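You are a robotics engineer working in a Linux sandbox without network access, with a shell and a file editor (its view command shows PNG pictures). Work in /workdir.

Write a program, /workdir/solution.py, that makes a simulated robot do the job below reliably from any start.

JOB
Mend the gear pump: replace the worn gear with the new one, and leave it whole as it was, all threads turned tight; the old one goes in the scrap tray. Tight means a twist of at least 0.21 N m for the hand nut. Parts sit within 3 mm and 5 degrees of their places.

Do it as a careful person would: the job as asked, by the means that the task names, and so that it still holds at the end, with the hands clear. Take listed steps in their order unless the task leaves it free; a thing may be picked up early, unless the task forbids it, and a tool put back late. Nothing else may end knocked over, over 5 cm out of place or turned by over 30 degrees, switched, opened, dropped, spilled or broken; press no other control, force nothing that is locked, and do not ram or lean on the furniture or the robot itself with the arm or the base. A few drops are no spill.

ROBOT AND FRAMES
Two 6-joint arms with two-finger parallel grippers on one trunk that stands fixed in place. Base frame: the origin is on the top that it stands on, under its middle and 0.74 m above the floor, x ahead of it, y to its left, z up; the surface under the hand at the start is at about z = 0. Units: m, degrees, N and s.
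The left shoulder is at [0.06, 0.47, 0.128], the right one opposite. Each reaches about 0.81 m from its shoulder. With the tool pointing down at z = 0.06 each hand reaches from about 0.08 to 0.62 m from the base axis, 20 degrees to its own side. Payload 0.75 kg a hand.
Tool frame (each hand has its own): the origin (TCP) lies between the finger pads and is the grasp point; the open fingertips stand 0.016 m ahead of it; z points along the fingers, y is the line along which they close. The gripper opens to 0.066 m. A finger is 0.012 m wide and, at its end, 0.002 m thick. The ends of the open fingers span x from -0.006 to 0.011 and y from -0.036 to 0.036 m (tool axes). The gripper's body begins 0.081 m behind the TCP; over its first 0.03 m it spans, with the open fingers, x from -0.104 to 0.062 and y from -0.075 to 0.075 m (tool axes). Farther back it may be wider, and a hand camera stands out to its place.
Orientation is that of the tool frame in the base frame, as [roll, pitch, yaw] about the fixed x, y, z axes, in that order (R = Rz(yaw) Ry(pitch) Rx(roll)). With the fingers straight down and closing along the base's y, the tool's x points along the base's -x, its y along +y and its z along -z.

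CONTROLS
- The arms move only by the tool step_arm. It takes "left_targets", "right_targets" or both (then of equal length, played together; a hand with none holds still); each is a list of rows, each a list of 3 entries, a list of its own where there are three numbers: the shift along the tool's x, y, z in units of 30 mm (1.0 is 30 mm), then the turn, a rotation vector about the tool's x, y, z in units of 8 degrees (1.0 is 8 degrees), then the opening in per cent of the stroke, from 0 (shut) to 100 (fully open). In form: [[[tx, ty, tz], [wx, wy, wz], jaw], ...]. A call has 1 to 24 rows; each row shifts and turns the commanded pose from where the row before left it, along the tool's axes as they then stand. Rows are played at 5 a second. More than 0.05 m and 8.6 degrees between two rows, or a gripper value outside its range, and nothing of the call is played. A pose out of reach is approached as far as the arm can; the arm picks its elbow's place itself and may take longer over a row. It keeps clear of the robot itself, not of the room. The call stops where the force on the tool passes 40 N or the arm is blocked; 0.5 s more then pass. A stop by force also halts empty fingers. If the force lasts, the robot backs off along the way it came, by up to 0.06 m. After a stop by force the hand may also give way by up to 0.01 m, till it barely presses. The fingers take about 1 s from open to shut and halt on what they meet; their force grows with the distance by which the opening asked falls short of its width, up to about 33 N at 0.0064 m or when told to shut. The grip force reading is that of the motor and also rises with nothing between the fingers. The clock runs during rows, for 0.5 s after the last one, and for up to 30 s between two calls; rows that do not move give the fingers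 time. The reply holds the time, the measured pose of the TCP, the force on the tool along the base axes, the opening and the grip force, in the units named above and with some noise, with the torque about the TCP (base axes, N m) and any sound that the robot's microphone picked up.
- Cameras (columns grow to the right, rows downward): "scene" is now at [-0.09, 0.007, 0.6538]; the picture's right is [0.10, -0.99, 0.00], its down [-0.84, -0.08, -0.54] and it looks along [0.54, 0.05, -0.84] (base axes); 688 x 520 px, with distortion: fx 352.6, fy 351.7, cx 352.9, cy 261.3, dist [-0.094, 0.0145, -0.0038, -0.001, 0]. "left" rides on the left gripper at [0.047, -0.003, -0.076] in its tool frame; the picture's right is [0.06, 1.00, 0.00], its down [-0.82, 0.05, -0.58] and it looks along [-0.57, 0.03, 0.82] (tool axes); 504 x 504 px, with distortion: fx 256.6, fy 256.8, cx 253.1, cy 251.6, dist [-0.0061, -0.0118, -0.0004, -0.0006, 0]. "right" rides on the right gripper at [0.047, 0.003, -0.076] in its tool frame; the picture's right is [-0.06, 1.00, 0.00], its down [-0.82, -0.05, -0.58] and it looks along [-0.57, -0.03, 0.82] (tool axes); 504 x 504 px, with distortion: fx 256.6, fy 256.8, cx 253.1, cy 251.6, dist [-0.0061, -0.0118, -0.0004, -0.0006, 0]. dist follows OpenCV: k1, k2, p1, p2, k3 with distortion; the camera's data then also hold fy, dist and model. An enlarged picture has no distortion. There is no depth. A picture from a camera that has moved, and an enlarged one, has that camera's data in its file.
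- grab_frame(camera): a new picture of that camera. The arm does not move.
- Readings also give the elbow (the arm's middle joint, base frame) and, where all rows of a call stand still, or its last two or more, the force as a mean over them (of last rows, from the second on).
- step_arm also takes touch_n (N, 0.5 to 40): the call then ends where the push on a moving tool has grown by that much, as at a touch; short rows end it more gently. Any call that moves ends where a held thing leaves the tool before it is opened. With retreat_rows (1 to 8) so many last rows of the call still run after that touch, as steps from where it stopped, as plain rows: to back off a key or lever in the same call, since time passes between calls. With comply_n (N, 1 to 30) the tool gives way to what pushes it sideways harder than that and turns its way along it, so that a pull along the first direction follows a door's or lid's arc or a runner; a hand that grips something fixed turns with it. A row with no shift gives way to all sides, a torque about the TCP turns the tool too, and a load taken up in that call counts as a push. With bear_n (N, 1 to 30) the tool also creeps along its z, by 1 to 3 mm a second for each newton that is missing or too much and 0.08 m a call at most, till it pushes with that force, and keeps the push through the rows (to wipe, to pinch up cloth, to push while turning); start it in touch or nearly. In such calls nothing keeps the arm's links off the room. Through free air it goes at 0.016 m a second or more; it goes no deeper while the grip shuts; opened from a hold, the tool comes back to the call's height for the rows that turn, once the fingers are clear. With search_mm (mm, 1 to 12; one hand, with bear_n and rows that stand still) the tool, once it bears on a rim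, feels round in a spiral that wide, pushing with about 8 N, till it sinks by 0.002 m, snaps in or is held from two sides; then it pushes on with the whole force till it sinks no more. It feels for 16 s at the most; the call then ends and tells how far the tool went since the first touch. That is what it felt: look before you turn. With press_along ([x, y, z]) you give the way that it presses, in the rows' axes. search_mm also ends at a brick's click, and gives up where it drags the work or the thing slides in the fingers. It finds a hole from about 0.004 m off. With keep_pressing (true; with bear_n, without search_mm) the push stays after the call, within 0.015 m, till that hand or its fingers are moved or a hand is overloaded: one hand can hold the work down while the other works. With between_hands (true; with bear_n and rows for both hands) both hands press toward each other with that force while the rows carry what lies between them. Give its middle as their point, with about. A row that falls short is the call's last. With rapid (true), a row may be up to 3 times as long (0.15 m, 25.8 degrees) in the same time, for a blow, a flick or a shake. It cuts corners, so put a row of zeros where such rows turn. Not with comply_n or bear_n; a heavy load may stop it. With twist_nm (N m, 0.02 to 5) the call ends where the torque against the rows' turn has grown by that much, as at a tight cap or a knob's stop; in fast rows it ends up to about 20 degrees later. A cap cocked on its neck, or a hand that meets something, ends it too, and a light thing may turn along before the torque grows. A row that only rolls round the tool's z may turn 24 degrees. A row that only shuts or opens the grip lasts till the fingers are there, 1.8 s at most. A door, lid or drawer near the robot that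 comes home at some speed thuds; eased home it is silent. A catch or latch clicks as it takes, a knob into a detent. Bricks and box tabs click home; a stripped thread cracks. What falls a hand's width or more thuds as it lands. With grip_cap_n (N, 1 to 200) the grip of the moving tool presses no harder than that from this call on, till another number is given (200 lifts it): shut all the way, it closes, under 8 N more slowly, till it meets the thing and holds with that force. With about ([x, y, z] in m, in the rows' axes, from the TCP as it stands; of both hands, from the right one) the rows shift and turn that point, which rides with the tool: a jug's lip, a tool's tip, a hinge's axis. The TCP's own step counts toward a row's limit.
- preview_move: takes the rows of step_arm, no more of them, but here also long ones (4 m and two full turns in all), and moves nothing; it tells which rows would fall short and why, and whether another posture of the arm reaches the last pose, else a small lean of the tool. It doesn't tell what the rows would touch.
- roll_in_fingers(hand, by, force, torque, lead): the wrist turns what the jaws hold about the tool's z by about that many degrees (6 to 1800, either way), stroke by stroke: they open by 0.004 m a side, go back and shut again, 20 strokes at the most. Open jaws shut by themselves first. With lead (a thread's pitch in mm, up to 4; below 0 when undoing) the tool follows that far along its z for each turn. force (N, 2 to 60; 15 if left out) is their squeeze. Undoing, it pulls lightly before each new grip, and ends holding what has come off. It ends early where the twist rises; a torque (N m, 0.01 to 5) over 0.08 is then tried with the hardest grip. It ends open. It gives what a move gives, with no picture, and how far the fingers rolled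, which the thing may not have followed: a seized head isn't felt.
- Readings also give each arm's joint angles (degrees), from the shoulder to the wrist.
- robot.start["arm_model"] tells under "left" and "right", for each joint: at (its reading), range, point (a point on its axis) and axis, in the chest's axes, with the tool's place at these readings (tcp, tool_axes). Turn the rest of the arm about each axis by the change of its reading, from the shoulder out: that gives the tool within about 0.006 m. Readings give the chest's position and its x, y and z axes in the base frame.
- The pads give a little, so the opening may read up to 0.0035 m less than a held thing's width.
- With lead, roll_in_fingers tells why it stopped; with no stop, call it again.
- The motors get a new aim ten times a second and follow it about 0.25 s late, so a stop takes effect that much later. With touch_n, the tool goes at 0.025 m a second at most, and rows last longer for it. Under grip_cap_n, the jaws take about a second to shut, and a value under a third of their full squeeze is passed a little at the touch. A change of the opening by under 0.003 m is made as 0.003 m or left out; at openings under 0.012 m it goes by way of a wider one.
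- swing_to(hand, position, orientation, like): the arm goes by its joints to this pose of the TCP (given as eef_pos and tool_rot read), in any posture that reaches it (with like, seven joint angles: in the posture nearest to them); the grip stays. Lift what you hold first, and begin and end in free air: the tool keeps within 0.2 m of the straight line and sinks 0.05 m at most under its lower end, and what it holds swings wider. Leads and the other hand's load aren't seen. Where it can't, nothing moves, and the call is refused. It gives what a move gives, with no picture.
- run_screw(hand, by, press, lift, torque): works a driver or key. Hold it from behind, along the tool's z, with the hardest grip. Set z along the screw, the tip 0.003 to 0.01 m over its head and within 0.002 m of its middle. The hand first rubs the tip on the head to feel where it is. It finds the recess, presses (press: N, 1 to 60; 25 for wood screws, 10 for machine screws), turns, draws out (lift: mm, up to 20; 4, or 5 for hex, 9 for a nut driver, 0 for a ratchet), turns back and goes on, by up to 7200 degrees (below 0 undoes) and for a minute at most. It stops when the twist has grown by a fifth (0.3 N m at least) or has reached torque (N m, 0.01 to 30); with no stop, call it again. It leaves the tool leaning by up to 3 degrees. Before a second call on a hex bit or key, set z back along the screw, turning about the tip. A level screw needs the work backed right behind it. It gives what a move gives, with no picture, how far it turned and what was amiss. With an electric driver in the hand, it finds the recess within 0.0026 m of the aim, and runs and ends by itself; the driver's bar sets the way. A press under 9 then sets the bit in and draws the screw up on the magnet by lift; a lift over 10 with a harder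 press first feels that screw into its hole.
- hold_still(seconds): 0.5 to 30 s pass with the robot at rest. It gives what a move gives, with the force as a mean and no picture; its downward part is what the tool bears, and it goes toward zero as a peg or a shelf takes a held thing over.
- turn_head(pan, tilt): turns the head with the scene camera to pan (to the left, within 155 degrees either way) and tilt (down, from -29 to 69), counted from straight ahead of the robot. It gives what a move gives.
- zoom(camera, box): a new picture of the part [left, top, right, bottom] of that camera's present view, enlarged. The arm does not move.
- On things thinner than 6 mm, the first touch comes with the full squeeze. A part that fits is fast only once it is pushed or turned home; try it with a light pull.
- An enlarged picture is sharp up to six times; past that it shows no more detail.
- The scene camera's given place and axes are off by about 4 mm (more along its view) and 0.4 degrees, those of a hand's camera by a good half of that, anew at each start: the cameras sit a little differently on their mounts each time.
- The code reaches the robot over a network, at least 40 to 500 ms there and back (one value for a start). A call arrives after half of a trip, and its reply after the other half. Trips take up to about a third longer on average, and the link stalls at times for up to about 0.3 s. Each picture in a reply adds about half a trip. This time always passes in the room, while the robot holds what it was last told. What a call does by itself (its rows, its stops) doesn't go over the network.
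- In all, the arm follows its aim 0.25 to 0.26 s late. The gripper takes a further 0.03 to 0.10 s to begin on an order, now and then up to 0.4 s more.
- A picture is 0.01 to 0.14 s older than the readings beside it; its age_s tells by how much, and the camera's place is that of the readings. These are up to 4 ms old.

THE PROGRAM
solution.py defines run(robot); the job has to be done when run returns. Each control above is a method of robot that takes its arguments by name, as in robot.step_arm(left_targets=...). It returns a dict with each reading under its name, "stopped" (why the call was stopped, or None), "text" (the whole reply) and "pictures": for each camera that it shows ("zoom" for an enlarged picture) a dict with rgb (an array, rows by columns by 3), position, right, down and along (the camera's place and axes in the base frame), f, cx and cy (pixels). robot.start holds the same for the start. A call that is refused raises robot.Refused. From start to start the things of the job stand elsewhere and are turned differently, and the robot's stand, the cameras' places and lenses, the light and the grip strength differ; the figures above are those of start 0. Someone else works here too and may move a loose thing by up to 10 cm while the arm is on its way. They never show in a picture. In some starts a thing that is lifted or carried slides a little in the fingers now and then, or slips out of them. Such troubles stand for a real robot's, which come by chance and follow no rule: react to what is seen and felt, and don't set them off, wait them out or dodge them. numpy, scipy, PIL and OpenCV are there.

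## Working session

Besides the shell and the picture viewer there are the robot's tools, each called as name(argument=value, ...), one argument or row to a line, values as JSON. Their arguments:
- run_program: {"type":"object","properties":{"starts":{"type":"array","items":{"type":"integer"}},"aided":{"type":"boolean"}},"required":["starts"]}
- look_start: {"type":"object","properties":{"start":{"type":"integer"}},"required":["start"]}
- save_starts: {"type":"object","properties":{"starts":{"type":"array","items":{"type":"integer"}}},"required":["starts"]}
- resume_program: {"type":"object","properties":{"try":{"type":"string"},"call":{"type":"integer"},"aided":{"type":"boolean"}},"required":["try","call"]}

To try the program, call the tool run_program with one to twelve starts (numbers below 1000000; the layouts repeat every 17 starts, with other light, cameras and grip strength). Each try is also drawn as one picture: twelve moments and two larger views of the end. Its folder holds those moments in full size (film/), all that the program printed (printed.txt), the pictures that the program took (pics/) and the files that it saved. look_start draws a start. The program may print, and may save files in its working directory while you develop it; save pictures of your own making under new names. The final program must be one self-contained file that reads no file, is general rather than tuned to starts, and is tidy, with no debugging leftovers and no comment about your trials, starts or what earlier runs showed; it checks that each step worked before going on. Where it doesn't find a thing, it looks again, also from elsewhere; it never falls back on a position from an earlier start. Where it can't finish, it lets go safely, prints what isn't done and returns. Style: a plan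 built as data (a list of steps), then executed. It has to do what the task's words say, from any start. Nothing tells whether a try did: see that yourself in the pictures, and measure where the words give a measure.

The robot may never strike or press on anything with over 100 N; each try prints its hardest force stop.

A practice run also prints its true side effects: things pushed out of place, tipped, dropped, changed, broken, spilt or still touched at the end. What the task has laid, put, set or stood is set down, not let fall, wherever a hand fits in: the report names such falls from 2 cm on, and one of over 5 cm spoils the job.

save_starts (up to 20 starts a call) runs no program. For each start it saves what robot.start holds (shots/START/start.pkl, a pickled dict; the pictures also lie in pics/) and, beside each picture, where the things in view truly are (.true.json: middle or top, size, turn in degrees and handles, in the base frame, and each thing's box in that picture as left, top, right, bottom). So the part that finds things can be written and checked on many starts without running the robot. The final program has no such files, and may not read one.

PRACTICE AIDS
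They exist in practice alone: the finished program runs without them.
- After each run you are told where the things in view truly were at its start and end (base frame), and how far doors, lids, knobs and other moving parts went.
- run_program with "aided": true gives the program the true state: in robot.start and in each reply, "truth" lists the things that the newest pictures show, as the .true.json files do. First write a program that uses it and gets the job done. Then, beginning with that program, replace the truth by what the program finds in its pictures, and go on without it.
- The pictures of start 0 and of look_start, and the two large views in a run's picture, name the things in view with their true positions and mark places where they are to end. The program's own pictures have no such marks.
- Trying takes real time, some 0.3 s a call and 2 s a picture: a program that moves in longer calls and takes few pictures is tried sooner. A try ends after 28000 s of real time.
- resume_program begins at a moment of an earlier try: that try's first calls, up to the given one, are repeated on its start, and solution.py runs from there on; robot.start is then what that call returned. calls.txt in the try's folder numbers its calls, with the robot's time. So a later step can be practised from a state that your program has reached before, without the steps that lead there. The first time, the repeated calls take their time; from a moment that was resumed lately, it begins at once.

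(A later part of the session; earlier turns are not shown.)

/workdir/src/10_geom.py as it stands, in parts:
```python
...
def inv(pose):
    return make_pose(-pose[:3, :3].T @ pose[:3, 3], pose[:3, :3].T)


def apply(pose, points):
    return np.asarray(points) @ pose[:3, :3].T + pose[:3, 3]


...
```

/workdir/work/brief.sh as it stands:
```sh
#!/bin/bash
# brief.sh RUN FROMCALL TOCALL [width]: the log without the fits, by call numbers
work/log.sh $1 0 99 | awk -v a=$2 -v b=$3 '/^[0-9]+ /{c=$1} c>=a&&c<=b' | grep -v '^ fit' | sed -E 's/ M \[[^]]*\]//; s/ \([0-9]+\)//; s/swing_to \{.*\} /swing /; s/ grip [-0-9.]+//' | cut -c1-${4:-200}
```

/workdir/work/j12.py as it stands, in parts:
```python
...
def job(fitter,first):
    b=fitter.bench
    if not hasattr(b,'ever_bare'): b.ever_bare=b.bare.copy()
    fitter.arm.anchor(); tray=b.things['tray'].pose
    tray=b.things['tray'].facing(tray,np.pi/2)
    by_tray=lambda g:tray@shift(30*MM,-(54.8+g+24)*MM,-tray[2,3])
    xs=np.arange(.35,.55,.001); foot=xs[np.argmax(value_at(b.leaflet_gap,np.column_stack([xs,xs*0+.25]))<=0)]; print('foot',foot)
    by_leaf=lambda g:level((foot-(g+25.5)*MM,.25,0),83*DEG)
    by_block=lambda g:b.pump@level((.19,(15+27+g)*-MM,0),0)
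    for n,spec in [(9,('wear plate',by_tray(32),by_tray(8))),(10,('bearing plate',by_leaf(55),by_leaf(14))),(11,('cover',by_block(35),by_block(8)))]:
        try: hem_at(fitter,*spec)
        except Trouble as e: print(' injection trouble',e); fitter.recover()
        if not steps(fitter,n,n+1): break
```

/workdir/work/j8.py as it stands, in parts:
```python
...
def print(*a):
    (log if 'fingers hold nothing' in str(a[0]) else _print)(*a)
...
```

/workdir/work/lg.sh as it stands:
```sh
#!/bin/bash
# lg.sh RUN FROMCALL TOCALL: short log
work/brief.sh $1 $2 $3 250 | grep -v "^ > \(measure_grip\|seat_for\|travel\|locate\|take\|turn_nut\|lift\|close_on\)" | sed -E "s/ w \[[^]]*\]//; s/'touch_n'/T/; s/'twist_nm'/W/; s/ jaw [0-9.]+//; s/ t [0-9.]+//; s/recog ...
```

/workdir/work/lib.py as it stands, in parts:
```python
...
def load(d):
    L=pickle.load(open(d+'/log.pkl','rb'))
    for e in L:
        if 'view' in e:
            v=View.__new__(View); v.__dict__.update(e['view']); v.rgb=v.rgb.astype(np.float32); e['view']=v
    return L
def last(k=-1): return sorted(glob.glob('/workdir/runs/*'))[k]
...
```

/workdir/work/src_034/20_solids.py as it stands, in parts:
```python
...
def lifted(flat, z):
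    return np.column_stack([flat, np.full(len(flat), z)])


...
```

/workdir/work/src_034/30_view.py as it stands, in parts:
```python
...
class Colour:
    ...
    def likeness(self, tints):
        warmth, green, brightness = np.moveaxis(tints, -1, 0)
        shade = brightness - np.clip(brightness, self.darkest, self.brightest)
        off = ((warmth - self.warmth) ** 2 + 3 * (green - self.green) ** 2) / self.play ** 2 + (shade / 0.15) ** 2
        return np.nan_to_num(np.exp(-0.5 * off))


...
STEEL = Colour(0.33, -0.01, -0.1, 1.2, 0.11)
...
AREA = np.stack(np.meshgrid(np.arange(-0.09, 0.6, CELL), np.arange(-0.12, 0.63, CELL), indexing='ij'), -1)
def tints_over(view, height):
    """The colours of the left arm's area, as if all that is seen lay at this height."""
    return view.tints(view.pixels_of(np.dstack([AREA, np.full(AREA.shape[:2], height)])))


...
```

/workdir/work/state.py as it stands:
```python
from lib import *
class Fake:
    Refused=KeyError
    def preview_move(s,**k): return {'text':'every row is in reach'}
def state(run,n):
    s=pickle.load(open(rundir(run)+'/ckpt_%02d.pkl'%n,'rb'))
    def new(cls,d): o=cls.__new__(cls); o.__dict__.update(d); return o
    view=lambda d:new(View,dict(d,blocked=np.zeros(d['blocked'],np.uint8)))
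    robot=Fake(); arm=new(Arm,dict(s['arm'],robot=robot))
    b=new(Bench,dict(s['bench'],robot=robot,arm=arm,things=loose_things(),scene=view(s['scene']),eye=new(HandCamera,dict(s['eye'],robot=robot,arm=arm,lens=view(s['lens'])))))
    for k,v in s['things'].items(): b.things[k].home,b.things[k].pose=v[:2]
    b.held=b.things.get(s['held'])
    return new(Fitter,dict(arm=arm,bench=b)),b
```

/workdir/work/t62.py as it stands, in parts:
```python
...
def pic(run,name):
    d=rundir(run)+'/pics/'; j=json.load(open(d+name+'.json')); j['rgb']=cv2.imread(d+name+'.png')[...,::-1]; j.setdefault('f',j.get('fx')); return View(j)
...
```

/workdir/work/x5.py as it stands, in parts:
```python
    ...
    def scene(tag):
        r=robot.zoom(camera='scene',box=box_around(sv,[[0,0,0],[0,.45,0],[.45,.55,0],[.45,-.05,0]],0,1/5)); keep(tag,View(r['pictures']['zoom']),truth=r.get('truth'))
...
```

View /workdir/runs/036_start70/film.png

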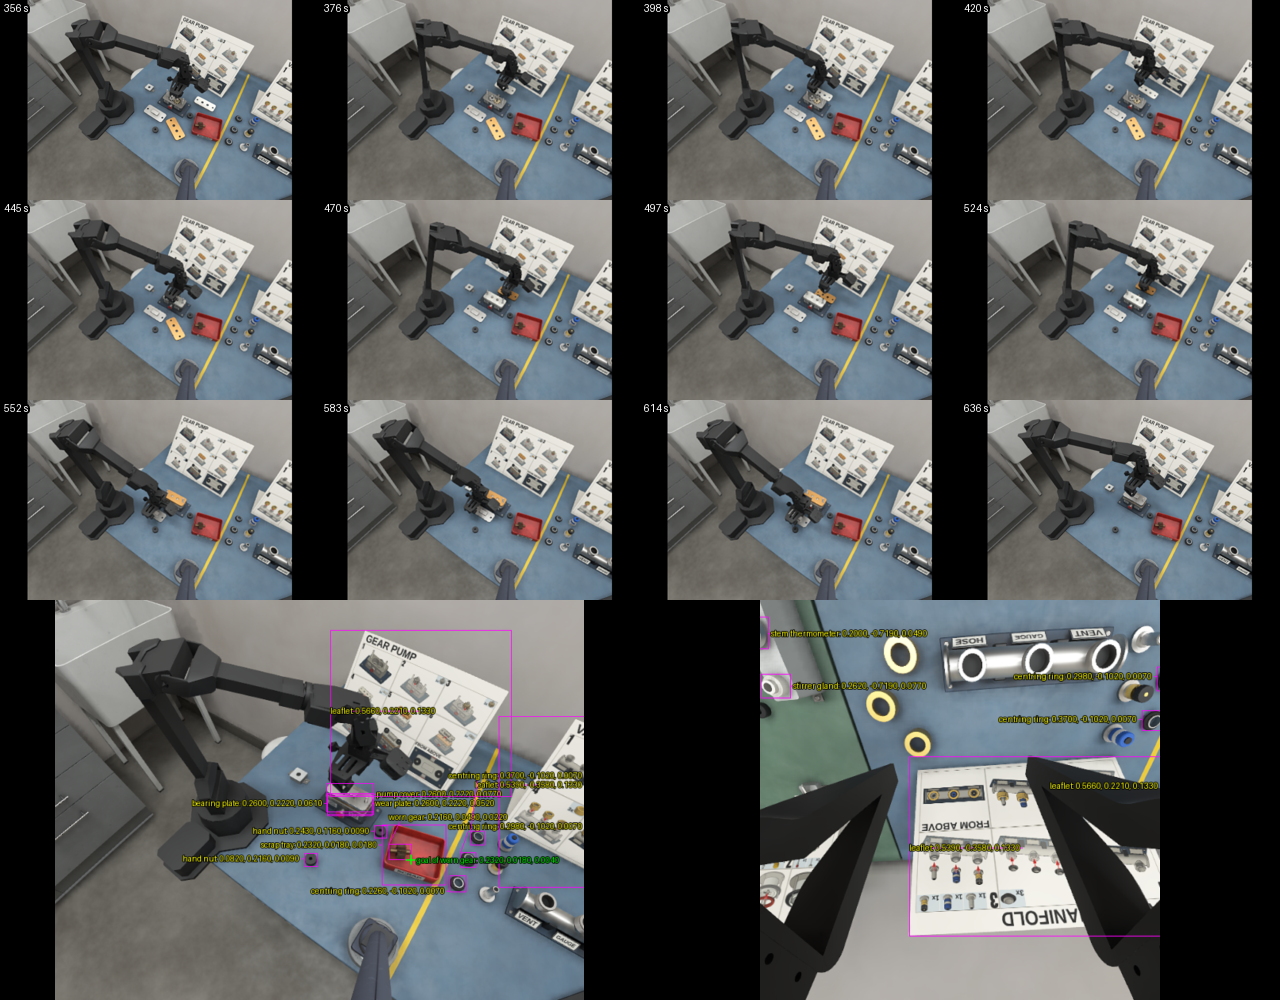

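```bash
cd /workdir && cat > work/t66.py <<'EOF'
from t62 import *
from state import state
f,b=state('033_70',9)
v=pic('033_70','006_zoom'); v.mat=b.scene.mat
for z in (.008,.012,.016,.02):
    L=STEEL.likeness(tints_over(v,z))>.3; lab,n=ndimage.label(ndimage.binary_fill_holes(L))
    for k in range(1,n+1):
        P=apply(inv(b.pump),lifted(AREA[lab==k],0))
        if len(P)>40 and P[:,0].mean()>.13 and abs(P[:,1].mean())<.06: print(z,len(P),P.min(0)[:2].round(3),P.max(0)[:2].round(3))
EOF
work/py work/t66.py
```

```text
(no output)
```

```bash
cd /workdir && cat > work/t66.py <<'EOF'
from t62 import *
from state import state
f,b=state('033_70',9)
E=np.any([state('033_70',n)[1].bare for n in range(1,10)],0)
lab,n=ndimage.label(~E)
for k in range(1,n+1):
    P=apply(inv(b.pump),lifted(AREA[lab==k],0))
    if len(P)>30: print(len(P),P.min(0)[:2].round(3),P.max(0)[:2].round(3))
v=pic('033_70','006_zoom'); v.mat=b.scene.mat
T=tints_over(v,.012); P=apply(inv(b.pump),lifted(AREA.reshape(-1,2),0)).reshape(*AREA.shape[:2],3)
m=(T[...,0]>.18)&(T[...,2]>.1)&(P[...,0]>.13)&(P[...,0]<.24)&(abs(P[...,1])<.05); print(m.sum(),P[m].min(0),P[m].max(0))
EOF
work/py work/t66.py
```

```text
28487 [-0.35 -0.33] [0.4  0.36]
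166 [-0.35  0.01] [-0.31  0.06]
1565 [-0.07 -0.07] [0.09 0.06]
396 [ 0.13 -0.04] [0.21 0.02]
170 [-0.35 -0.06] [-0.31 -0.01]
294 [ 0.09 -0.16] [ 0.14 -0.09]Traceback (most recent call last):
  File "/workdir/work/t66.py", line 11, in <module>
    m=(T[...,0]>.18)&(T[...,2]>.1)&(P[...,0]>.13)&(P[...,0]<.24)&(abs(P[...,1])<.05); print(m.sum(),P[m].min(0),P[m].max(0))
                                                                                                    ~~~~~~~~^^^
    return umr_minimum(a, axis, None, out, keepdims, initial, where)
ValueError: zero-size array to reduction operation minimum which has no identity
```

```bash
cd /workdir && sed -i "s/006_zoom/003_scene/" work/t66.py && work/py work/t66.py | tail -1
```

```text
163 [ 0.16 -0.03  0.  ] [0.2 0.  0. ]
```

```bash
cd /workdir && sed -i "s/level((.19,(15+27+g)/level((.18,(33+27+g)/" work/j12.py && ./mk j12
```

```text
1995 solution.py
```

resume_program(
  try="033_start70",
  call=227,
  aided=true,
)

```text
start 70: the program ran to its end; ended at 613 s after 189 calls; force stops 0; side effects: none; picture: runs/038_start70/film.png
truly, at the start (base frame, m): new gear middle [0.375, 0.333, 0.025], turned 86.0 degrees; wear plate middle [0.26, 0.222, 0.052], turned -90.0 degrees; bearing plate middle [0.26, 0.222, 0.061], turned -90.0 degrees; pump cover middle [0.26, 0.222, 0.077], turned -90.0 degrees; hand nut middle [0.26, 0.268, 0.084], turned -90.0 degrees; hand nut middle [0.26, 0.176, 0.084], turned -90.0 degrees; scrap tray top [0.232, 0.017, 0.004], turned -76.0 degrees; leaflet middle [0.539, -0.358, 0.133], turned -90.0 degrees; stirrer gland middle [0.262, -0.719, 0.077], turned -90.0 degrees; stem thermometer middle [0.2, -0.719, 0.049], turned -90.0 degrees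; leaflet middle [0.566, 0.221, 0.133], turned -97.0 degrees; vent plug middle [0.315, -0.168, 0.024], turned -90.0 degrees; hose nozzle middle [0.24, -0.172, 0.024], turned -90.0 degrees; vacuum sensor middle [0.39, -0.172, 0.026], turned -90.0 degrees
truly, at the end (base frame, m): drive gear middle [0.26, 0.237, 0.04], turned -90.0 degrees; new gear middle [0.26, 0.207, 0.04], turned 108.0 degrees; wear plate middle [0.26, 0.221, 0.052], turned -90.0 degrees; bearing plate middle [0.261, 0.222, 0.061], turned -90.0 degrees; pump cover middle [0.26, 0.222, 0.077], turned -90.0 degrees; hand nut middle [0.082, 0.216, 0.009], turned -153.0 degrees; hand nut middle [0.243, 0.116, 0.009], turned -137.0 degrees; worn gear middle [0.206, 0.046, 0.022], turned 28.0 degrees; scrap tray top [0.21, 0.009, 0.004], turned -73.0 degrees; scrap tray middle [0.21, 0.009, 0.018], turned -73.0 degrees; leaflet middle [0.567, 0.221, 0.133], turned -97.0 degrees; centring ring middle [0.226, -0.102, 0.007], turned -90.0 degrees; centring ring middle [0.298, -0.102, 0.007], turned -90.0 degrees; stirrer gland middle [0.262, -0.719, 0.077], turned -90.0 degrees; leaflet middle [0.539, -0.358, 0.133], turned -90.0 degrees; centring ring middle [0.37, -0.102, 0.007], turned -90.0 degrees
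resuming at step 9 t 357.6 357.6
foot 0.4910000000000001
 hemmed wear plate call 257 [([0.313, 0.064, 0.004], -75.0)] room -2
  slid [-22.   4.  -1.] call 267
 hemmed bearing plate call 320 [([0.439, 0.232, 0.005], -97.0)] room -18
  slid [11. 85.  0.] call 331
 hemmed cover call 388 [([0.335, 0.391, 0.011], -90.0)] room 63
ckpts 10@294 11@357 12@416 real 328
```

```bash
cd /workdir && cat > work/t67.py <<'EOF'
import pickle,numpy as np
F=pickle.load(open('runs/038_start70/fits.pkl','rb')); last={}
for f in F:
    for t in f['truth']:
        c=t.get('centre',t.get('top'))
        if ('tray' in t['name'] or 'leaflet' in t['name']) and c[1]>-.1:
            k=(t['name'],'top' in t); 
            if last.get(k)!=c: print(f['call'],t['name'],c,t['yaw']); last[k]=c
EOF
python3 work/t67.py; work/lg.sh 038_70 252 266 | cut -c1-135; work/lg.sh 038_70 320 331 | cut -c1-135;
```

```text
230 scrap tray [0.232, 0.018, 0.004] -76.0
230 scrap tray [0.232, 0.018, 0.018] -76.0
230 leaflet [0.566, 0.221, 0.133] -97.0
259 scrap tray [0.225, 0.015, 0.004] -73.0
259 scrap tray [0.225, 0.015, 0.018] -73.0
261 scrap tray [0.222, 0.013, 0.004] -73.0
261 scrap tray [0.222, 0.013, 0.018] -73.0
269 scrap tray [0.21, 0.009, 0.004] -73.0
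269 scrap tray [0.21, 0.009, 0.018] -73.0
322 leaflet [0.567, 0.221, 0.133] -97.0
252 rows 3 d [-4.17 0.94 -10.3] F [-1.8 3.3 -0.5] open 47.4 q5 -17.5 tip [-111.46 -67.46 -0.51] yaw 14.5 tilt [-0. -0.11]
253 {T: 25} rows 7 d [0.71 -23.59 -9.71] F [10.9 -14.4 0.2] open 47.4 q5 -15.2 tip [-117.21 -47.04 -0.39] yaw 14.6 tilt [-0.44 0.02]
254 rows 3 d [1.68 2.41 9.04] F [2.2 -3.4 0.1] open 51.4 q5 -15.2 tip [-117.35 -46.89 -0.42] yaw 14.6 tilt [-0.72 -0.08]
255 rows 8 d [-8.41 1.35 -79.9] F [-0.8 -0.1 -9.5] open 51.4 q5 -15.1 tip [-117.03 -46.94 66.69] yaw 14.7 tilt [-0.3 0.18]
256 rows 2 d [0. 0. 0.] F [8. -11.5 -3.] open 65.9 q5 -15.1 tip [-117.52 -47.65 70.45] yaw 14.7 tilt [-0.69 -0.18]
257 grab_frame {'camera': 'left'}
PRINT hemmed wear plate call 257 [([0.313, 0.064, 0.004], -75.0)] room -2
===== 9 put back the wear plate
258 rows 9 d [-39.17 -4.83 33.56] F [1.3 -1.9 6.2] open 65.9 q5 -13.2 tip [-158.67 -60.11 58.81] yaw 14.8 tilt [-1.12 -0.54]
 rec wear plate True sup 1.00 tilt 0 [-153.16 -58.65 0.67]
 TRUE wear plate [-158. -53. 4.] yaw -165.0 tilt 0 [0.0, 0.008]
 > slide_clear
 > reach_round
260 {T: 25} rows 3 d [5.74 -7.84 46.03] F [3.7 -1.9 9.5] open 65.9 q5 -12.6 tip [-157.1 -54.76 14.84] yaw 14.9 tilt [-0.35 -0.19]
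 rec wear plate True sup 1.00 tilt 0 [-153.8 -58.2 0.45]
 TRUE wear plate [-158. -53. 4.] yaw -165.0 tilt 0 [0.0, 0.008]
262 rows 1 d [-3.07 -1.39 -2.29] F [-6.7 16.3 1.6] open 65.9 q5 -12.3 tip [-158.32 -52.5 11.39] yaw 15.0 tilt [0.09 0.08]
263 {T: 25} rows 4 d [2.97 0.17 16.42] F [2.1 -1.1 6.6] open 65.9 q5 -12.4 tip [-158.71 -52.32 -1.39] yaw 14.8 tilt [0.18 0.11]
264 rows 3 d [-3.35 2.46 -10.93] F [1.2 -1.9 0.2] open 47.7 q5 -12.4 tip [-158.27 -52.55 -1.87] yaw 14.7 tilt [0.31 0.05]
265 {T: 25} rows 7 d [-18.93 -4.83 7.42] F [-8.3 17.8 0.8] open 47.7 q5 -11.4 tip [-178.08 -55.72 -2.38] yaw 14.7 tilt [0.49 0.17]
 > let_go
266 rows 3 d [-0.57 1.06 -6.24] F [1.8 -1.5 0.3] open 65.5 q5 -11.4 tip [-177.93 -56.04 -2.28] yaw 14.7 tilt [0.52 0.08]
320 grab_frame {'camera': 'left'}
PRINT hemmed bearing plate call 320 [([0.439, 0.232, 0.005], -97.0)] room -18
===== 10 put back the bearing plate
321 rows 7 d [-40.86 -6.9 -18.69] F [4.7 -1.7 5.7] open 65.9 q5 -61.0 tip [20.42 -177.51 107.4] yaw -7.1 tilt [-0.41 -0.61]
 rec bearing plate True sup 1.00 tilt 0 [22.05 -180.39 0.52]
 TRUE bearing plate [10. -179. 5.] yaw -187.0 tilt 0 [0.0, 0.01]
 > slide_clear
 > reach_round
323 {T: 25} rows 5 d [1.11 -9.27 96.67] F [2.8 -1.1 6.9] open 65.9 q5 -60.3 tip [17.71 -172.38 12.89] yaw -7.0 tilt [-0.04 -0.]
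 rec bearing plate True sup 1.00 tilt 0 [21.71 -179.23 0.22]
 TRUE bearing plate [10. -179. 5.] yaw -187.0 tilt 0 [0.0, 0.01]
325 {T: 25} rows 5 d [3.8 0.83 16.09] F [1.6 -2.6 7.2] open 65.9 q5 -60.5 tip [18.69 -172.46 -2.39] yaw -7.0 tilt [-0.03 0.01]
326 rows 1 d [-3.37 4.01 -6.78] F [-7.5 4.6 0.9] open 65.9 q5 -60.5 tip [18.81 -173.5 -1.13] yaw -7.1 tilt [0.06 -0.09]
327 rows 1 d [1.29 -3.47 4.01] F [0.2 0.5 3.8] open 65.9 q5 -60.6 tip [18.39 -173.88 -1.34] yaw -7.2 tilt [-0.04 -0.19]
328 rows 3 d [-1.89 2.92 -8.29] F [2.3 -2.3 0.6] open 51.1 q5 -60.7 tip [18.52 -173.94 -1.02] yaw -7.3 tilt [0.05 -0.19]
329 {T: 25} rows 22 d [6.11 -80.13 -10.95] F [13.8 -10.2 -7.9] open 51.1 q5 -55.2 tip [29.16 -94.44 -0.69] yaw -7.1 tilt [0.52 0.03]
 > let_go
330 rows 3 d [2.2 -0.17 6.7] F [2.9 -2.2 -3.5] open 65.9 q5 -55.2 tip [29.24 -94.03 -0.77] yaw -7.1 tilt [0.52 0.04]
331 rows 5 d [-3.81 3.38 -59.89] F [1.4 0. -9.9] open 65.9 q5 -54.8 tip [28.39 -93.54 50.48] yaw -6.9 tilt [0.46 -0.02]
PRINT slid [11. 85. 0.] call 331
```

```bash
cd /workdir && ./mk && awk 'length>120' solution.py | wc -l; grep -cE "truth|open\(|pickle|imwrite|import os" solution.py; cp solution.py work/sol_039.py
```

```text
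1853 solution.py
0
0
```

run_program(
  starts=[96,97,98,99,100,101,102,103,104,105,106,107],
)

```text
start 96: the program ran to its end; ended at 704 s after 453 calls; force stops 0; side effects: none; picture: runs/039_start96/film.png
truly, at the start (base frame, m): new gear middle [0.352, 0.363, 0.025], turned -134.0 degrees; wear plate middle [0.26, 0.272, 0.052], turned -90.0 degrees; bearing plate middle [0.26, 0.272, 0.061], turned -90.0 degrees; pump cover middle [0.26, 0.272, 0.077], turned -90.0 degrees; hand nut middle [0.26, 0.318, 0.084], turned -90.0 degrees; hand nut middle [0.26, 0.226, 0.084], turned -90.0 degrees; scrap tray top [0.235, 0.084, 0.004], turned -59.0 degrees; stirrer gland middle [0.262, -0.669, 0.077], turned -90.0 degrees; stem thermometer middle [0.2, -0.669, 0.049], turned -90.0 degrees; leaflet middle [0.539, -0.308, 0.133], turned -90.0 degrees; leaflet middle [0.529, 0.142, 0.133], turned -86.0 degrees; paddle stirrer middle [0.475, -0.765, 0.09], turned -90.0 degrees; scrap tray middle [0.235, 0.084, 0.018], turned -59.0 degrees
truly, at the end (base frame, m): new gear middle [0.26, 0.257, 0.04], turned -108.0 degrees; wear plate middle [0.26, 0.272, 0.052], turned -90.0 degrees; bearing plate middle [0.259, 0.273, 0.061], turned -90.0 degrees; pump cover middle [0.26, 0.272, 0.077], turned -90.0 degrees; hand nut middle [0.26, 0.318, 0.084], turned 174.0 degrees; hand nut middle [0.26, 0.226, 0.084], turned 27.0 degrees; worn gear middle [0.235, 0.087, 0.029], turned -86.0 degrees; scrap tray top [0.235, 0.084, 0.004], turned -59.0 degrees; scrap tray middle [0.235, 0.084, 0.018], turned -59.0 degrees; centring ring middle [0.226, -0.052, 0.007], turned -90.0 degrees; centring ring middle [0.298, -0.052, 0.007], turned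 -90.0 degrees; centring ring middle [0.37, -0.052, 0.007], turned -90.0 degrees; hose nozzle middle [0.24, -0.122, 0.024], turned -90.0 degrees; vent plug middle [0.315, -0.118, 0.024], turned -90.0 degrees; stirrer gland middle [0.262, -0.669, 0.077], turned -90.0 degrees; stem thermometer middle [0.2, -0.669, 0.049], turned -90.0 degrees
The pump is mended.

start 97: the program ran to its end; ended at 688 s after 441 calls; force stops 0; side effects: none; picture: runs/039_start97/film.png
truly, at the start (base frame, m): new gear middle [0.122, 0.2, 0.025], turned -38.0 degrees; wear plate middle [0.21, 0.222, 0.052], turned -90.0 degrees; bearing plate middle [0.21, 0.222, 0.061], turned -90.0 degrees; pump cover middle [0.21, 0.222, 0.077], turned -90.0 degrees; hand nut middle [0.21, 0.268, 0.084], turned -90.0 degrees; hand nut middle [0.21, 0.176, 0.084], turned -90.0 degrees; scrap tray top [0.202, 0.021, 0.004], turned -104.0 degrees; leaflet middle [0.489, -0.358, 0.133], turned -90.0 degrees; stirrer gland middle [0.212, -0.719, 0.077], turned -90.0 degrees; leaflet middle [0.511, 0.115, 0.133], turned -76.0 degrees; vacuum sensor middle [0.34, -0.172, 0.026], turned -90.0 degrees; vent plug middle [0.265, -0.168, 0.024], turned -90.0 degrees; hose nozzle middle [0.19, -0.172, 0.024], turned -90.0 degrees; paddle stirrer middle [0.425, -0.815, 0.09], turned -90.0 degrees
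truly, at the end (base frame, m): new gear middle [0.21, 0.207, 0.04], turned -37.0 degrees; wear plate middle [0.211, 0.222, 0.052], turned -90.0 degrees; bearing plate middle [0.21, 0.223, 0.061], turned -90.0 degrees; pump cover middle [0.211, 0.222, 0.076], turned -90.0 degrees; hand nut middle [0.21, 0.268, 0.083], turned -146.0 degrees; hand nut middle [0.21, 0.176, 0.083], turned 19.0 degrees; worn gear middle [0.204, 0.022, 0.029], turned -87.0 degrees; scrap tray top [0.202, 0.021, 0.004], turned -104.0 degrees; scrap tray middle [0.202, 0.021, 0.018], turned -104.0 degrees; centring ring middle [0.176, -0.102, 0.007], turned -90.0 degrees; centring ring middle [0.248, -0.102, 0.007], turned -90.0 degrees; centring ring middle [0.32, -0.102, 0.007], turned -90.0 degrees; vent plug middle [0.265, -0.168, 0.024], turned -90.0 degrees; hose nozzle middle [0.19, -0.172, 0.024], turned -90.0 degrees; vacuum sensor middle [0.34, -0.172, 0.026], turned -90.0 degrees; leaflet middle [0.489, -0.358, 0.133], turned -90.0 degrees
The pump is mended.

start 98: the program ran to its end; ended at 765 s after 451 calls; force stops 0; side effects: none; picture: runs/039_start98/film.png
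truly, at the start (base frame, m): new gear middle [0.095, 0.33, 0.025], turned -78.0 degrees; wear plate middle [0.21, 0.222, 0.052], turned -90.0 degrees; bearing plate middle [0.21, 0.222, 0.061], turned -90.0 degrees; pump cover middle [0.21, 0.222, 0.077], turned -90.0 degrees; hand nut middle [0.21, 0.268, 0.084], turned -90.0 degrees; hand nut middle [0.21, 0.176, 0.084], turned -90.0 degrees; scrap tray top [0.154, 0.021, 0.004], turned -78.0 degrees; leaflet middle [0.489, -0.358, 0.133], turned -90.0 degrees; leaflet middle [0.506, 0.113, 0.133], turned -101.0 degrees; vacuum sensor middle [0.34, -0.172, 0.026], turned -90.0 degrees; vent plug middle [0.265, -0.168, 0.024], turned -90.0 degrees; hose nozzle middle [0.19, -0.172, 0.024], turned -90.0 degrees; scrap tray middle [0.154, 0.021, 0.018], turned -78.0 degrees
truly, at the end (base frame, m): new gear middle [0.21, 0.206, 0.04], turned -108.0 degrees; wear plate middle [0.21, 0.221, 0.052], turned -90.0 degrees; bearing plate middle [0.211, 0.221, 0.061], turned -90.0 degrees; pump cover middle [0.21, 0.222, 0.077], turned -90.0 degrees; hand nut middle [0.21, 0.268, 0.084], turned -170.0 degrees; hand nut middle [0.21, 0.176, 0.084], turned 24.0 degrees; worn gear middle [0.156, 0.021, 0.029], turned -73.0 degrees; scrap tray top [0.154, 0.021, 0.004], turned -78.0 degrees; scrap tray middle [0.154, 0.021, 0.018], turned -78.0 degrees; centring ring middle [0.176, -0.102, 0.007], turned -90.0 degrees; centring ring middle [0.248, -0.102, 0.007], turned -90.0 degrees; hose nozzle middle [0.19, -0.172, 0.024], turned -90.0 degrees; vent plug middle [0.265, -0.168, 0.024], turned -90.0 degrees; centring ring middle [0.32, -0.102, 0.007], turned -90.0 degrees; leaflet middle [0.489, -0.358, 0.133], turned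 -90.0 degrees; vacuum sensor middle [0.34, -0.172, 0.026], turned -90.0 degrees
The pump is mended.

start 99: the program ran to its end; ended at 909 s after 468 calls; force stops 0; side effects: none; picture: runs/039_start99/film.png
truly, at the start (base frame, m): new gear middle [0.377, 0.204, 0.025], turned 109.0 degrees; wear plate middle [0.26, 0.272, 0.052], turned -90.0 degrees; bearing plate middle [0.26, 0.272, 0.061], turned -90.0 degrees; pump cover middle [0.26, 0.272, 0.077], turned -90.0 degrees; hand nut middle [0.26, 0.318, 0.084], turned -90.0 degrees; hand nut middle [0.26, 0.226, 0.084], turned -90.0 degrees; scrap tray top [0.161, 0.097, 0.004], turned -102.0 degrees; stirrer gland middle [0.262, -0.669, 0.077], turned -90.0 degrees; stem thermometer middle [0.2, -0.669, 0.049], turned -90.0 degrees; leaflet middle [0.539, -0.308, 0.133], turned -90.0 degrees; leaflet middle [0.55, 0.219, 0.133], turned -86.0 degrees; scrap tray middle [0.161, 0.097, 0.018], turned -102.0 degrees; paddle stirrer middle [0.475, -0.765, 0.09], turned -90.0 degrees
truly, at the end (base frame, m): new gear middle [0.26, 0.256, 0.04], turned 108.0 degrees; wear plate middle [0.26, 0.271, 0.052], turned -90.0 degrees; bearing plate middle [0.261, 0.271, 0.061], turned -90.0 degrees; pump cover middle [0.261, 0.271, 0.076], turned -90.0 degrees; hand nut middle [0.26, 0.318, 0.083], turned -167.0 degrees; hand nut middle [0.26, 0.226, 0.083], turned -30.0 degrees; worn gear middle [0.163, 0.099, 0.029], turned -72.0 degrees; scrap tray top [0.161, 0.097, 0.004], turned -102.0 degrees; scrap tray middle [0.161, 0.097, 0.018], turned -102.0 degrees; centring ring middle [0.226, -0.052, 0.007], turned -90.0 degrees; centring ring middle [0.298, -0.052, 0.007], turned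 -90.0 degrees; stirrer gland middle [0.262, -0.669, 0.077], turned -90.0 degrees; hose nozzle middle [0.24, -0.122, 0.024], turned -90.0 degrees; stem thermometer middle [0.2, -0.669, 0.049], turned -90.0 degrees; vent plug middle [0.315, -0.118, 0.024], turned -90.0 degrees; centring ring middle [0.37, -0.052, 0.007], turned -90.0 degrees
The pump is mended.

start 100: the program ran to its end; ended at 787 s after 451 calls; force stops 0; side effects: none; picture: runs/039_start100/film.png
truly, at the start (base frame, m): new gear middle [0.221, 0.405, 0.025], turned 63.0 degrees; wear plate middle [0.26, 0.272, 0.052], turned -90.0 degrees; bearing plate middle [0.26, 0.272, 0.061], turned -90.0 degrees; pump cover middle [0.26, 0.272, 0.077], turned -90.0 degrees; hand nut middle [0.26, 0.318, 0.084], turned -90.0 degrees; hand nut middle [0.26, 0.226, 0.084], turned -90.0 degrees; scrap tray top [0.329, 0.097, 0.004], turned -96.0 degrees; stirrer gland middle [0.262, -0.669, 0.077], turned -90.0 degrees; stem thermometer middle [0.2, -0.669, 0.049], turned -90.0 degrees; leaflet middle [0.539, -0.308, 0.133], turned -90.0 degrees; leaflet middle [0.519, 0.186, 0.133], turned -87.0 degrees
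truly, at the end (base frame, m): new gear middle [0.26, 0.256, 0.04], turned 72.0 degrees; wear plate middle [0.26, 0.271, 0.052], turned -90.0 degrees; bearing plate middle [0.261, 0.271, 0.061], turned -90.0 degrees; pump cover middle [0.26, 0.272, 0.077], turned -90.0 degrees; hand nut middle [0.26, 0.318, 0.084], turned -178.0 degrees; hand nut middle [0.26, 0.226, 0.084], turned 10.0 degrees; worn gear middle [0.33, 0.099, 0.029], turned -87.0 degrees; scrap tray top [0.329, 0.097, 0.004], turned -96.0 degrees; scrap tray middle [0.329, 0.097, 0.018], turned -96.0 degrees; leaflet middle [0.519, 0.186, 0.133], turned -87.0 degrees; centring ring middle [0.298, -0.052, 0.007], turned -90.0 degrees; centring ring middle [0.37, -0.052, 0.007], turned -90.0 degrees; centring ring middle [0.226, -0.052, 0.007], turned -90.0 degrees; vent plug middle [0.315, -0.118, 0.024], turned -90.0 degrees; vacuum sensor middle [0.39, -0.122, 0.026], turned -90.0 degrees; stirrer gland middle [0.262, -0.669, 0.077], turned -90.0 degrees
lift off the cover: stopped in row 10 (left hand): the held thing left the tool; the commanded pose is now the measured one
lift off the cover: stopped in row 7 (left hand): the held thing left the tool; the commanded pose is now the measured one
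The pump is mended.

start 101: the program ran to its end; ended at 783 s after 477 calls; force stops 1, the hardest at 40 N; side effects: none; picture: runs/039_start101/film.png
truly, at the start (base frame, m): new gear middle [0.113, 0.351, 0.025], turned -113.0 degrees; wear plate middle [0.26, 0.272, 0.052], turned -90.0 degrees; bearing plate middle [0.26, 0.272, 0.061], turned -90.0 degrees; pump cover middle [0.26, 0.272, 0.077], turned -90.0 degrees; hand nut middle [0.26, 0.318, 0.084], turned -90.0 degrees; hand nut middle [0.26, 0.226, 0.084], turned -90.0 degrees; scrap tray top [0.303, 0.109, 0.004], turned 173.0 degrees; stirrer gland middle [0.262, -0.669, 0.077], turned -90.0 degrees; stem thermometer middle [0.2, -0.669, 0.049], turned -90.0 degrees; leaflet middle [0.552, 0.323, 0.133], turned -71.0 degrees; leaflet middle [0.539, -0.308, 0.133], turned -90.0 degrees
truly, at the end (base frame, m): wear plate middle [0.261, 0.272, 0.052], turned -90.0 degrees; bearing plate middle [0.261, 0.272, 0.061], turned -90.0 degrees; pump cover middle [0.261, 0.272, 0.077], turned -90.0 degrees; hand nut middle [0.26, 0.318, 0.084], turned 154.0 degrees; hand nut middle [0.26, 0.226, 0.084], turned 11.0 degrees; worn gear middle [0.303, 0.112, 0.029], turned -87.0 degrees; scrap tray top [0.303, 0.109, 0.004], turned 173.0 degrees; scrap tray middle [0.303, 0.109, 0.018], turned 173.0 degrees; centring ring middle [0.298, -0.052, 0.007], turned -90.0 degrees; centring ring middle [0.37, -0.052, 0.007], turned -90.0 degrees; centring ring middle [0.226, -0.052, 0.007], turned -90.0 degrees; vent plug middle [0.315, -0.118, 0.024], turned -90.0 degrees; stirrer gland middle [0.262, -0.669, 0.077], turned -90.0 degrees; vacuum sensor middle [0.39, -0.122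, 0.026], turned -90.0 degrees; hose nozzle middle [0.24, -0.122, 0.024], turned -90.0 degrees; stem thermometer middle [0.2, -0.669, 0.049], turned -90.0 degrees
put in the new gear: a part is no longer where it was
put in the new gear: stopped in row 2 (left hand): the force on the tool passed its limit at 40 N (the readings are from after the stop); the commanded pose is now the measured one
The pump is mended.

start 102: the program ran to its end; ended at 779 s after 443 calls; force stops 0; side effects: none; picture: runs/039_start102/film.png
truly, at the start (base frame, m): new gear middle [0.191, 0.278, 0.025], turned -36.0 degrees; wear plate middle [0.26, 0.272, 0.052], turned -90.0 degrees; bearing plate middle [0.26, 0.272, 0.061], turned -90.0 degrees; pump cover middle [0.26, 0.272, 0.077], turned -90.0 degrees; hand nut middle [0.26, 0.318, 0.084], turned -90.0 degrees; hand nut middle [0.26, 0.226, 0.084], turned -90.0 degrees; scrap tray top [0.206, 0.076, 0.004], turned -100.0 degrees; stirrer gland middle [0.262, -0.669, 0.077], turned -90.0 degrees; stem thermometer middle [0.2, -0.669, 0.049], turned -90.0 degrees; leaflet middle [0.539, -0.308, 0.133], turned -90.0 degrees; leaflet middle [0.556, 0.26, 0.133], turned -84.0 degrees
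truly, at the end (base frame, m): new gear middle [0.26, 0.256, 0.04], turned 36.0 degrees; wear plate middle [0.261, 0.271, 0.052], turned -90.0 degrees; bearing plate middle [0.26, 0.272, 0.061], turned -90.0 degrees; pump cover middle [0.26, 0.271, 0.077], turned -90.0 degrees; hand nut middle [0.26, 0.318, 0.084], turned 162.0 degrees; hand nut middle [0.26, 0.226, 0.084], turned -20.0 degrees; worn gear middle [0.207, 0.075, 0.029], turned -87.0 degrees; scrap tray top [0.206, 0.076, 0.004], turned -100.0 degrees; scrap tray middle [0.206, 0.076, 0.018], turned -100.0 degrees; centring ring middle [0.226, -0.052, 0.007], turned -90.0 degrees; centring ring middle [0.298, -0.052, 0.007], turned -90.0 degrees; hose nozzle middle [0.24, -0.122, 0.024], turned -90.0 degrees; vent plug middle [0.315, -0.118, 0.024], turned -90.0 degrees; centring ring middle [0.37, -0.052, 0.007], turned -90.0 degrees; stirrer gland middle [0.262, -0.669, 0.077], turned -90.0 degrees; stem thermometer middle [0.2, -0.669, 0.049], turned -90.0 degrees
The pump is mended.

start 103: the program ran to its end; ended at 757 s after 449 calls; force stops 0; side effects: none; picture: runs/039_start103/film.png
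truly, at the start (base frame, m): new gear middle [0.371, 0.276, 0.025], turned -87.0 degrees; wear plate middle [0.26, 0.272, 0.052], turned -90.0 degrees; bearing plate middle [0.26, 0.272, 0.061], turned -90.0 degrees; pump cover middle [0.26, 0.272, 0.077], turned -90.0 degrees; hand nut middle [0.26, 0.318, 0.084], turned -90.0 degrees; hand nut middle [0.26, 0.226, 0.084], turned -90.0 degrees; scrap tray top [0.163, 0.066, 0.004], turned -101.0 degrees; stirrer gland middle [0.262, -0.669, 0.077], turned -90.0 degrees; stem thermometer middle [0.2, -0.669, 0.049], turned -90.0 degrees; leaflet middle [0.548, 0.195, 0.133], turned -102.0 degrees; leaflet middle [0.539, -0.308, 0.133], turned -90.0 degrees
truly, at the end (base frame, m): new gear middle [0.26, 0.257, 0.04], turned -72.0 degrees; wear plate middle [0.26, 0.273, 0.052], turned -90.0 degrees; bearing plate middle [0.261, 0.272, 0.061], turned -90.0 degrees; pump cover middle [0.261, 0.272, 0.077], turned -90.0 degrees; hand nut middle [0.26, 0.318, 0.084], turned 132.0 degrees; hand nut middle [0.26, 0.226, 0.084], turned 22.0 degrees; worn gear middle [0.165, 0.07, 0.029], turned -86.0 degrees; scrap tray top [0.163, 0.066, 0.004], turned -101.0 degrees; scrap tray middle [0.163, 0.066, 0.018], turned -101.0 degrees; centring ring middle [0.226, -0.052, 0.007], turned -90.0 degrees; centring ring middle [0.298, -0.052, 0.007], turned -90.0 degrees; hose nozzle middle [0.24, -0.122, 0.024], turned -90.0 degrees; stirrer gland middle [0.262, -0.669, 0.077], turned -90.0 degrees; vent plug middle [0.315, -0.118, 0.024], turned -90.0 degrees; stem thermometer middle [0.2, -0.669, 0.049], turned -90.0 degrees; centring ring middle [0.37, -0.052, 0.007], turned -90.0 degrees
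The pump is mended.

start 104: the program ran to its end; ended at 728 s after 448 calls; force stops 0; side effects: none; picture: runs/039_start104/film.png
truly, at the start (base frame, m): new gear middle [0.375, 0.333, 0.025], turned 86.0 degrees; wear plate middle [0.26, 0.222, 0.052], turned -90.0 degrees; bearing plate middle [0.26, 0.222, 0.061], turned -90.0 degrees; pump cover middle [0.26, 0.222, 0.077], turned -90.0 degrees; hand nut middle [0.26, 0.268, 0.084], turned -90.0 degrees; hand nut middle [0.26, 0.176, 0.084], turned -90.0 degrees; scrap tray top [0.232, 0.017, 0.004], turned -76.0 degrees; leaflet middle [0.539, -0.358, 0.133], turned -90.0 degrees; stirrer gland middle [0.262, -0.719, 0.077], turned -90.0 degrees; stem thermometer middle [0.2, -0.719, 0.049], turned -90.0 degrees; leaflet middle [0.566, 0.221, 0.133], turned -97.0 degrees; vent plug middle [0.315, -0.168, 0.024], turned -90.0 degrees; hose nozzle middle [0.24, -0.172, 0.024], turned -90.0 degrees; vacuum sensor middle [0.39, -0.172, 0.026], turned -90.0 degrees
truly, at the end (base frame, m): new gear middle [0.26, 0.206, 0.04], turned 108.0 degrees; wear plate middle [0.26, 0.221, 0.052], turned -90.0 degrees; bearing plate middle [0.26, 0.221, 0.061], turned -90.0 degrees; pump cover middle [0.261, 0.221, 0.077], turned -90.0 degrees; hand nut middle [0.26, 0.268, 0.084], turned -178.0 degrees; hand nut middle [0.26, 0.176, 0.084], turned 39.0 degrees; worn gear middle [0.231, 0.016, 0.029], turned -87.0 degrees; scrap tray top [0.232, 0.017, 0.004], turned -76.0 degrees; scrap tray middle [0.232, 0.017, 0.018], turned -76.0 degrees; centring ring middle [0.226, -0.102, 0.007], turned -90.0 degrees; centring ring middle [0.298, -0.102, 0.007], turned -90.0 degrees; hose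 nozzle middle [0.24, -0.172, 0.024], turned -90.0 degrees; centring ring middle [0.37, -0.102, 0.007], turned -90.0 degrees; vent plug middle [0.315, -0.168, 0.024], turned -90.0 degrees; vacuum sensor middle [0.39, -0.172, 0.026], turned -90.0 degrees; stirrer gland middle [0.262, -0.719, 0.077], turned -90.0 degrees
lift off the cover: stopped in row 9 (left hand): the held thing left the tool; the commanded pose is now the measured one
The pump is mended.

start 105: the program ran to its end; ended at 816 s after 442 calls; force stops 0; side effects: none; picture: runs/039_start105/film.png
truly, at the start (base frame, m): new gear middle [0.355, 0.317, 0.025], turned 89.0 degrees; wear plate middle [0.26, 0.272, 0.052], turned -90.0 degrees; bearing plate middle [0.26, 0.272, 0.061], turned -90.0 degrees; pump cover middle [0.26, 0.272, 0.077], turned -90.0 degrees; hand nut middle [0.26, 0.318, 0.084], turned -90.0 degrees; hand nut middle [0.26, 0.226, 0.084], turned -90.0 degrees; scrap tray top [0.357, 0.085, 0.004], turned -101.0 degrees; stirrer gland middle [0.262, -0.669, 0.077], turned -90.0 degrees; stem thermometer middle [0.2, -0.669, 0.049], turned -90.0 degrees; leaflet middle [0.556, 0.274, 0.133], turned -93.0 degrees; scrap tray middle [0.357, 0.085, 0.018], turned -101.0 degrees; leaflet middle [0.539, -0.308, 0.133], turned -90.0 degrees; paddle stirrer middle [0.475, -0.765, 0.09], turned -90.0 degrees
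truly, at the end (base frame, m): new gear middle [0.26, 0.256, 0.04], turned 108.0 degrees; wear plate middle [0.26, 0.272, 0.052], turned -90.0 degrees; bearing plate middle [0.26, 0.271, 0.061], turned -90.0 degrees; pump cover middle [0.26, 0.271, 0.077], turned -90.0 degrees; hand nut middle [0.26, 0.318, 0.084], turned 131.0 degrees; hand nut middle [0.26, 0.226, 0.084], turned 10.0 degrees; worn gear middle [0.355, 0.084, 0.029], turned -87.0 degrees; scrap tray top [0.357, 0.085, 0.004], turned -101.0 degrees; scrap tray middle [0.357, 0.085, 0.018], turned -101.0 degrees; centring ring middle [0.37, -0.052, 0.007], turned -90.0 degrees; centring ring middle [0.298, -0.052, 0.007], turned -90.0 degrees; vacuum sensor middle [0.39, -0.122, 0.026], turned -90.0 degrees; vent plug middle [0.315, -0.118, 0.024], turned -90.0 degrees; centring ring middle [0.226, -0.052, 0.007], turned -90.0 degrees; leaflet middle [0.556, 0.274, 0.133], turned -93.0 degrees; stirrer gland middle [0.262, -0.669, 0.077], turned -90.0 degrees
The pump is mended.

start 106: the program ran to its end; ended at 743 s after 430 calls; force stops 0; side effects: none; picture: runs/039_start106/film.png
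truly, at the start (base frame, m): new gear middle [0.326, 0.478, 0.025], turned 168.0 degrees; wear plate middle [0.26, 0.322, 0.052], turned -90.0 degrees; bearing plate middle [0.26, 0.322, 0.061], turned -90.0 degrees; pump cover middle [0.26, 0.322, 0.077], turned -90.0 degrees; hand nut middle [0.26, 0.368, 0.084], turned -90.0 degrees; hand nut middle [0.26, 0.276, 0.084], turned -90.0 degrees; scrap tray top [0.222, 0.119, 0.004], turned -58.0 degrees; stirrer gland middle [0.262, -0.619, 0.077], turned -90.0 degrees; stem thermometer middle [0.2, -0.619, 0.049], turned -90.0 degrees; paddle stirrer middle [0.475, -0.715, 0.09], turned -90.0 degrees; leaflet middle [0.539, -0.258, 0.133], turned -90.0 degrees; leaflet middle [0.564, 0.203, 0.133], turned -85.0 degrees; head plate middle [0.152, -0.745, 0.022], turned 90.0 degrees
truly, at the end (base frame, m): new gear middle [0.26, 0.307, 0.04], turned -180.0 degrees; wear plate middle [0.259, 0.323, 0.052], turned -90.0 degrees; bearing plate middle [0.26, 0.322, 0.061], turned -90.0 degrees; pump cover middle [0.26, 0.322, 0.076], turned -90.0 degrees; hand nut middle [0.26, 0.368, 0.083], turned 179.0 degrees; hand nut middle [0.26, 0.276, 0.083], turned 17.0 degrees; worn gear middle [0.219, 0.119, 0.029], turned -88.0 degrees; scrap tray top [0.222, 0.119, 0.004], turned -58.0 degrees; scrap tray middle [0.222, 0.119, 0.018], turned -58.0 degrees; centring ring middle [0.226, -0.002, 0.007], turned -90.0 degrees; centring ring middle [0.298, -0.002, 0.007], turned -90.0 degrees; stirrer gland middle [0.262, -0.619, 0.077], turned -90.0 degrees; hose nozzle middle [0.24, -0.072, 0.024], turned -90.0 degrees; stem thermometer middle [0.2, -0.619, 0.049], turned -90.0 degrees; vent plug middle [0.315, -0.068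, 0.024], turned -90.0 degrees; centring ring middle [0.37, -0.002, 0.007], turned -90.0 degrees
The pump is mended.

start 107: the program ran to its end; ended at 773 s after 450 calls; force stops 0; side effects: none; picture: runs/039_start107/film.png
truly, at the start (base frame, m): new gear middle [0.323, 0.23, 0.025], turned 57.0 degrees; wear plate middle [0.26, 0.272, 0.052], turned -90.0 degrees; bearing plate middle [0.26, 0.272, 0.061], turned -90.0 degrees; pump cover middle [0.26, 0.272, 0.077], turned -90.0 degrees; hand nut middle [0.26, 0.318, 0.084], turned -90.0 degrees; hand nut middle [0.26, 0.226, 0.084], turned -90.0 degrees; scrap tray top [0.239, 0.055, 0.004], turned -83.0 degrees; leaflet middle [0.536, 0.34, 0.133], turned -91.0 degrees; stirrer gland middle [0.262, -0.669, 0.077], turned -90.0 degrees; stem thermometer middle [0.2, -0.669, 0.049], turned -90.0 degrees; leaflet middle [0.539, -0.308, 0.133], turned -90.0 degrees; paddle stirrer middle [0.475, -0.765, 0.09], turned -90.0 degrees
truly, at the end (base frame, m): new gear middle [0.26, 0.257, 0.04], turned 72.0 degrees; wear plate middle [0.261, 0.272, 0.052], turned -90.0 degrees; bearing plate middle [0.261, 0.272, 0.061], turned -90.0 degrees; pump cover middle [0.26, 0.272, 0.077], turned -90.0 degrees; hand nut middle [0.26, 0.318, 0.084], turned -170.0 degrees; hand nut middle [0.26, 0.226, 0.084], turned 33.0 degrees; worn gear middle [0.239, 0.058, 0.029], turned -87.0 degrees; scrap tray top [0.239, 0.055, 0.004], turned -83.0 degrees; scrap tray middle [0.239, 0.055, 0.018], turned -83.0 degrees; centring ring middle [0.226, -0.052, 0.007], turned -90.0 degrees; centring ring middle [0.298, -0.052, 0.007], turned -90.0 degrees; hose nozzle middle [0.24, -0.122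, 0.024], turned -90.0 degrees; vent plug middle [0.315, -0.118, 0.024], turned -90.0 degrees; centring ring middle [0.37, -0.052, 0.007], turned -90.0 degrees; vacuum sensor middle [0.39, -0.122, 0.026], turned -90.0 degrees; stirrer gland middle [0.262, -0.669, 0.077], turned -90.0 degrees
The pump is mended.
```

```bash
cd /workdir; cmp solution.py work/sol_039.py && cmp solution.py runs/039_start101/solution.py && echo same; sed -n 180,262p runs/039_start101/calls.txt | awk '{printf "%s:%s:%s ",$1,$2,$4}'; echo; ls runs/039_start101/pics | grep png | awk -F_ '$1>=195 && $1<=310' | tr '\n' ' '
```

```text
same
180:320.9:step_arm 181:322.6:step_arm 182:324.5:step_arm 183:324.6:zoom 184:327.0:step_arm 185:327.2:zoom 186:332.1:step_arm 187:332.2:zoom 188:335.5:step_arm 189:335.6:zoom 190:337.6:step_arm 191:339.4:step_arm 192:341.1:step_arm 193:341.3:zoom 194:341.8:zoom 195:345.0:step_arm 196:345.1:zoom 197:350.6:step_arm 198:352.9:step_arm 199:353.1:zoom 200:355.7:step_arm 201:357.0:step_arm 202:357.9:swing_to 203:359.3:step_arm 204:361.6:step_arm 205:364.6:step_arm 206:364.7:zoom 207:369.7:step_arm 208:372.0:step_arm 209:372.1:zoom 210:373.4:step_arm 211:375.8:step_arm 212:377.9:step_arm 213:379.4:step_arm 214:379.5:zoom 215:380.1:zoom 216:381.0:zoom 217:386.1:step_arm 218:386.2:zoom 219:386.8:zoom 220:388.8:step_arm 221:391.7:step_arm 222:392.5:swing_to 223:394.2:step_arm 224:395.8:step_arm 225:399.2:step_arm 226:399.3:zoom 227:402.1:step_arm 228:402.2:zoom 229:404.2:step_arm 230:405.9:step_arm 231:407.3:step_arm 232:407.4:zoom 233:410.7:step_arm 234:410.8:zoom 235:411.2:zoom 236:411.5:zoom 237:413.6:step_arm 238:414.9:step_arm 239:415.0:zoom 240:415.3:zoom 241:416.5:step_arm 242:417.3:step_arm 243:418.2:step_arm 244:419.0:step_arm 245:420.5:step_arm 246:420.7:zoom 247:422.8:step_arm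 248:423.0:zoom 249:424.8:step_arm 250:426.2:step_arm 251:426.3:zoom 252:426.6:zoom 253:430.5:step_arm 254:430.6:zoom 255:434.0:step_arm 256:434.2:zoom 257:436.0:step_arm 258:438.1:step_arm 259:439.8:step_arm 260:439.9:zoom 261:443.9:step_arm 262:444.0:zoom 
195_zoom.png 199_zoom.png 202_zoom.png 204_zoom.png 216_zoom.png 218_zoom.png 220_zoom.png 222_zoom.png 226_zoom.png 227_zoom.png 230_zoom.png 233_zoom.png 241_zoom.png 244_zoom.png 249_zoom.png 250_zoom.png 251_zoom.png 254_zoom.png 255_zoom.png 262_zoom.png 265_zoom.png 269_zoom.png 271_zoom.png 272_zoom.png 273_zoom.png 276_zoom.png 277_zoom.png 283_zoom.png 285_zoom.png 289_zoom.png 290_zoom.png 292_zoom.png 294_zoom.png 298_zoom.png 300_zoom.png 301_zoom.png 304_zoom.png 305_zoom.png 310_zoom.png 
```

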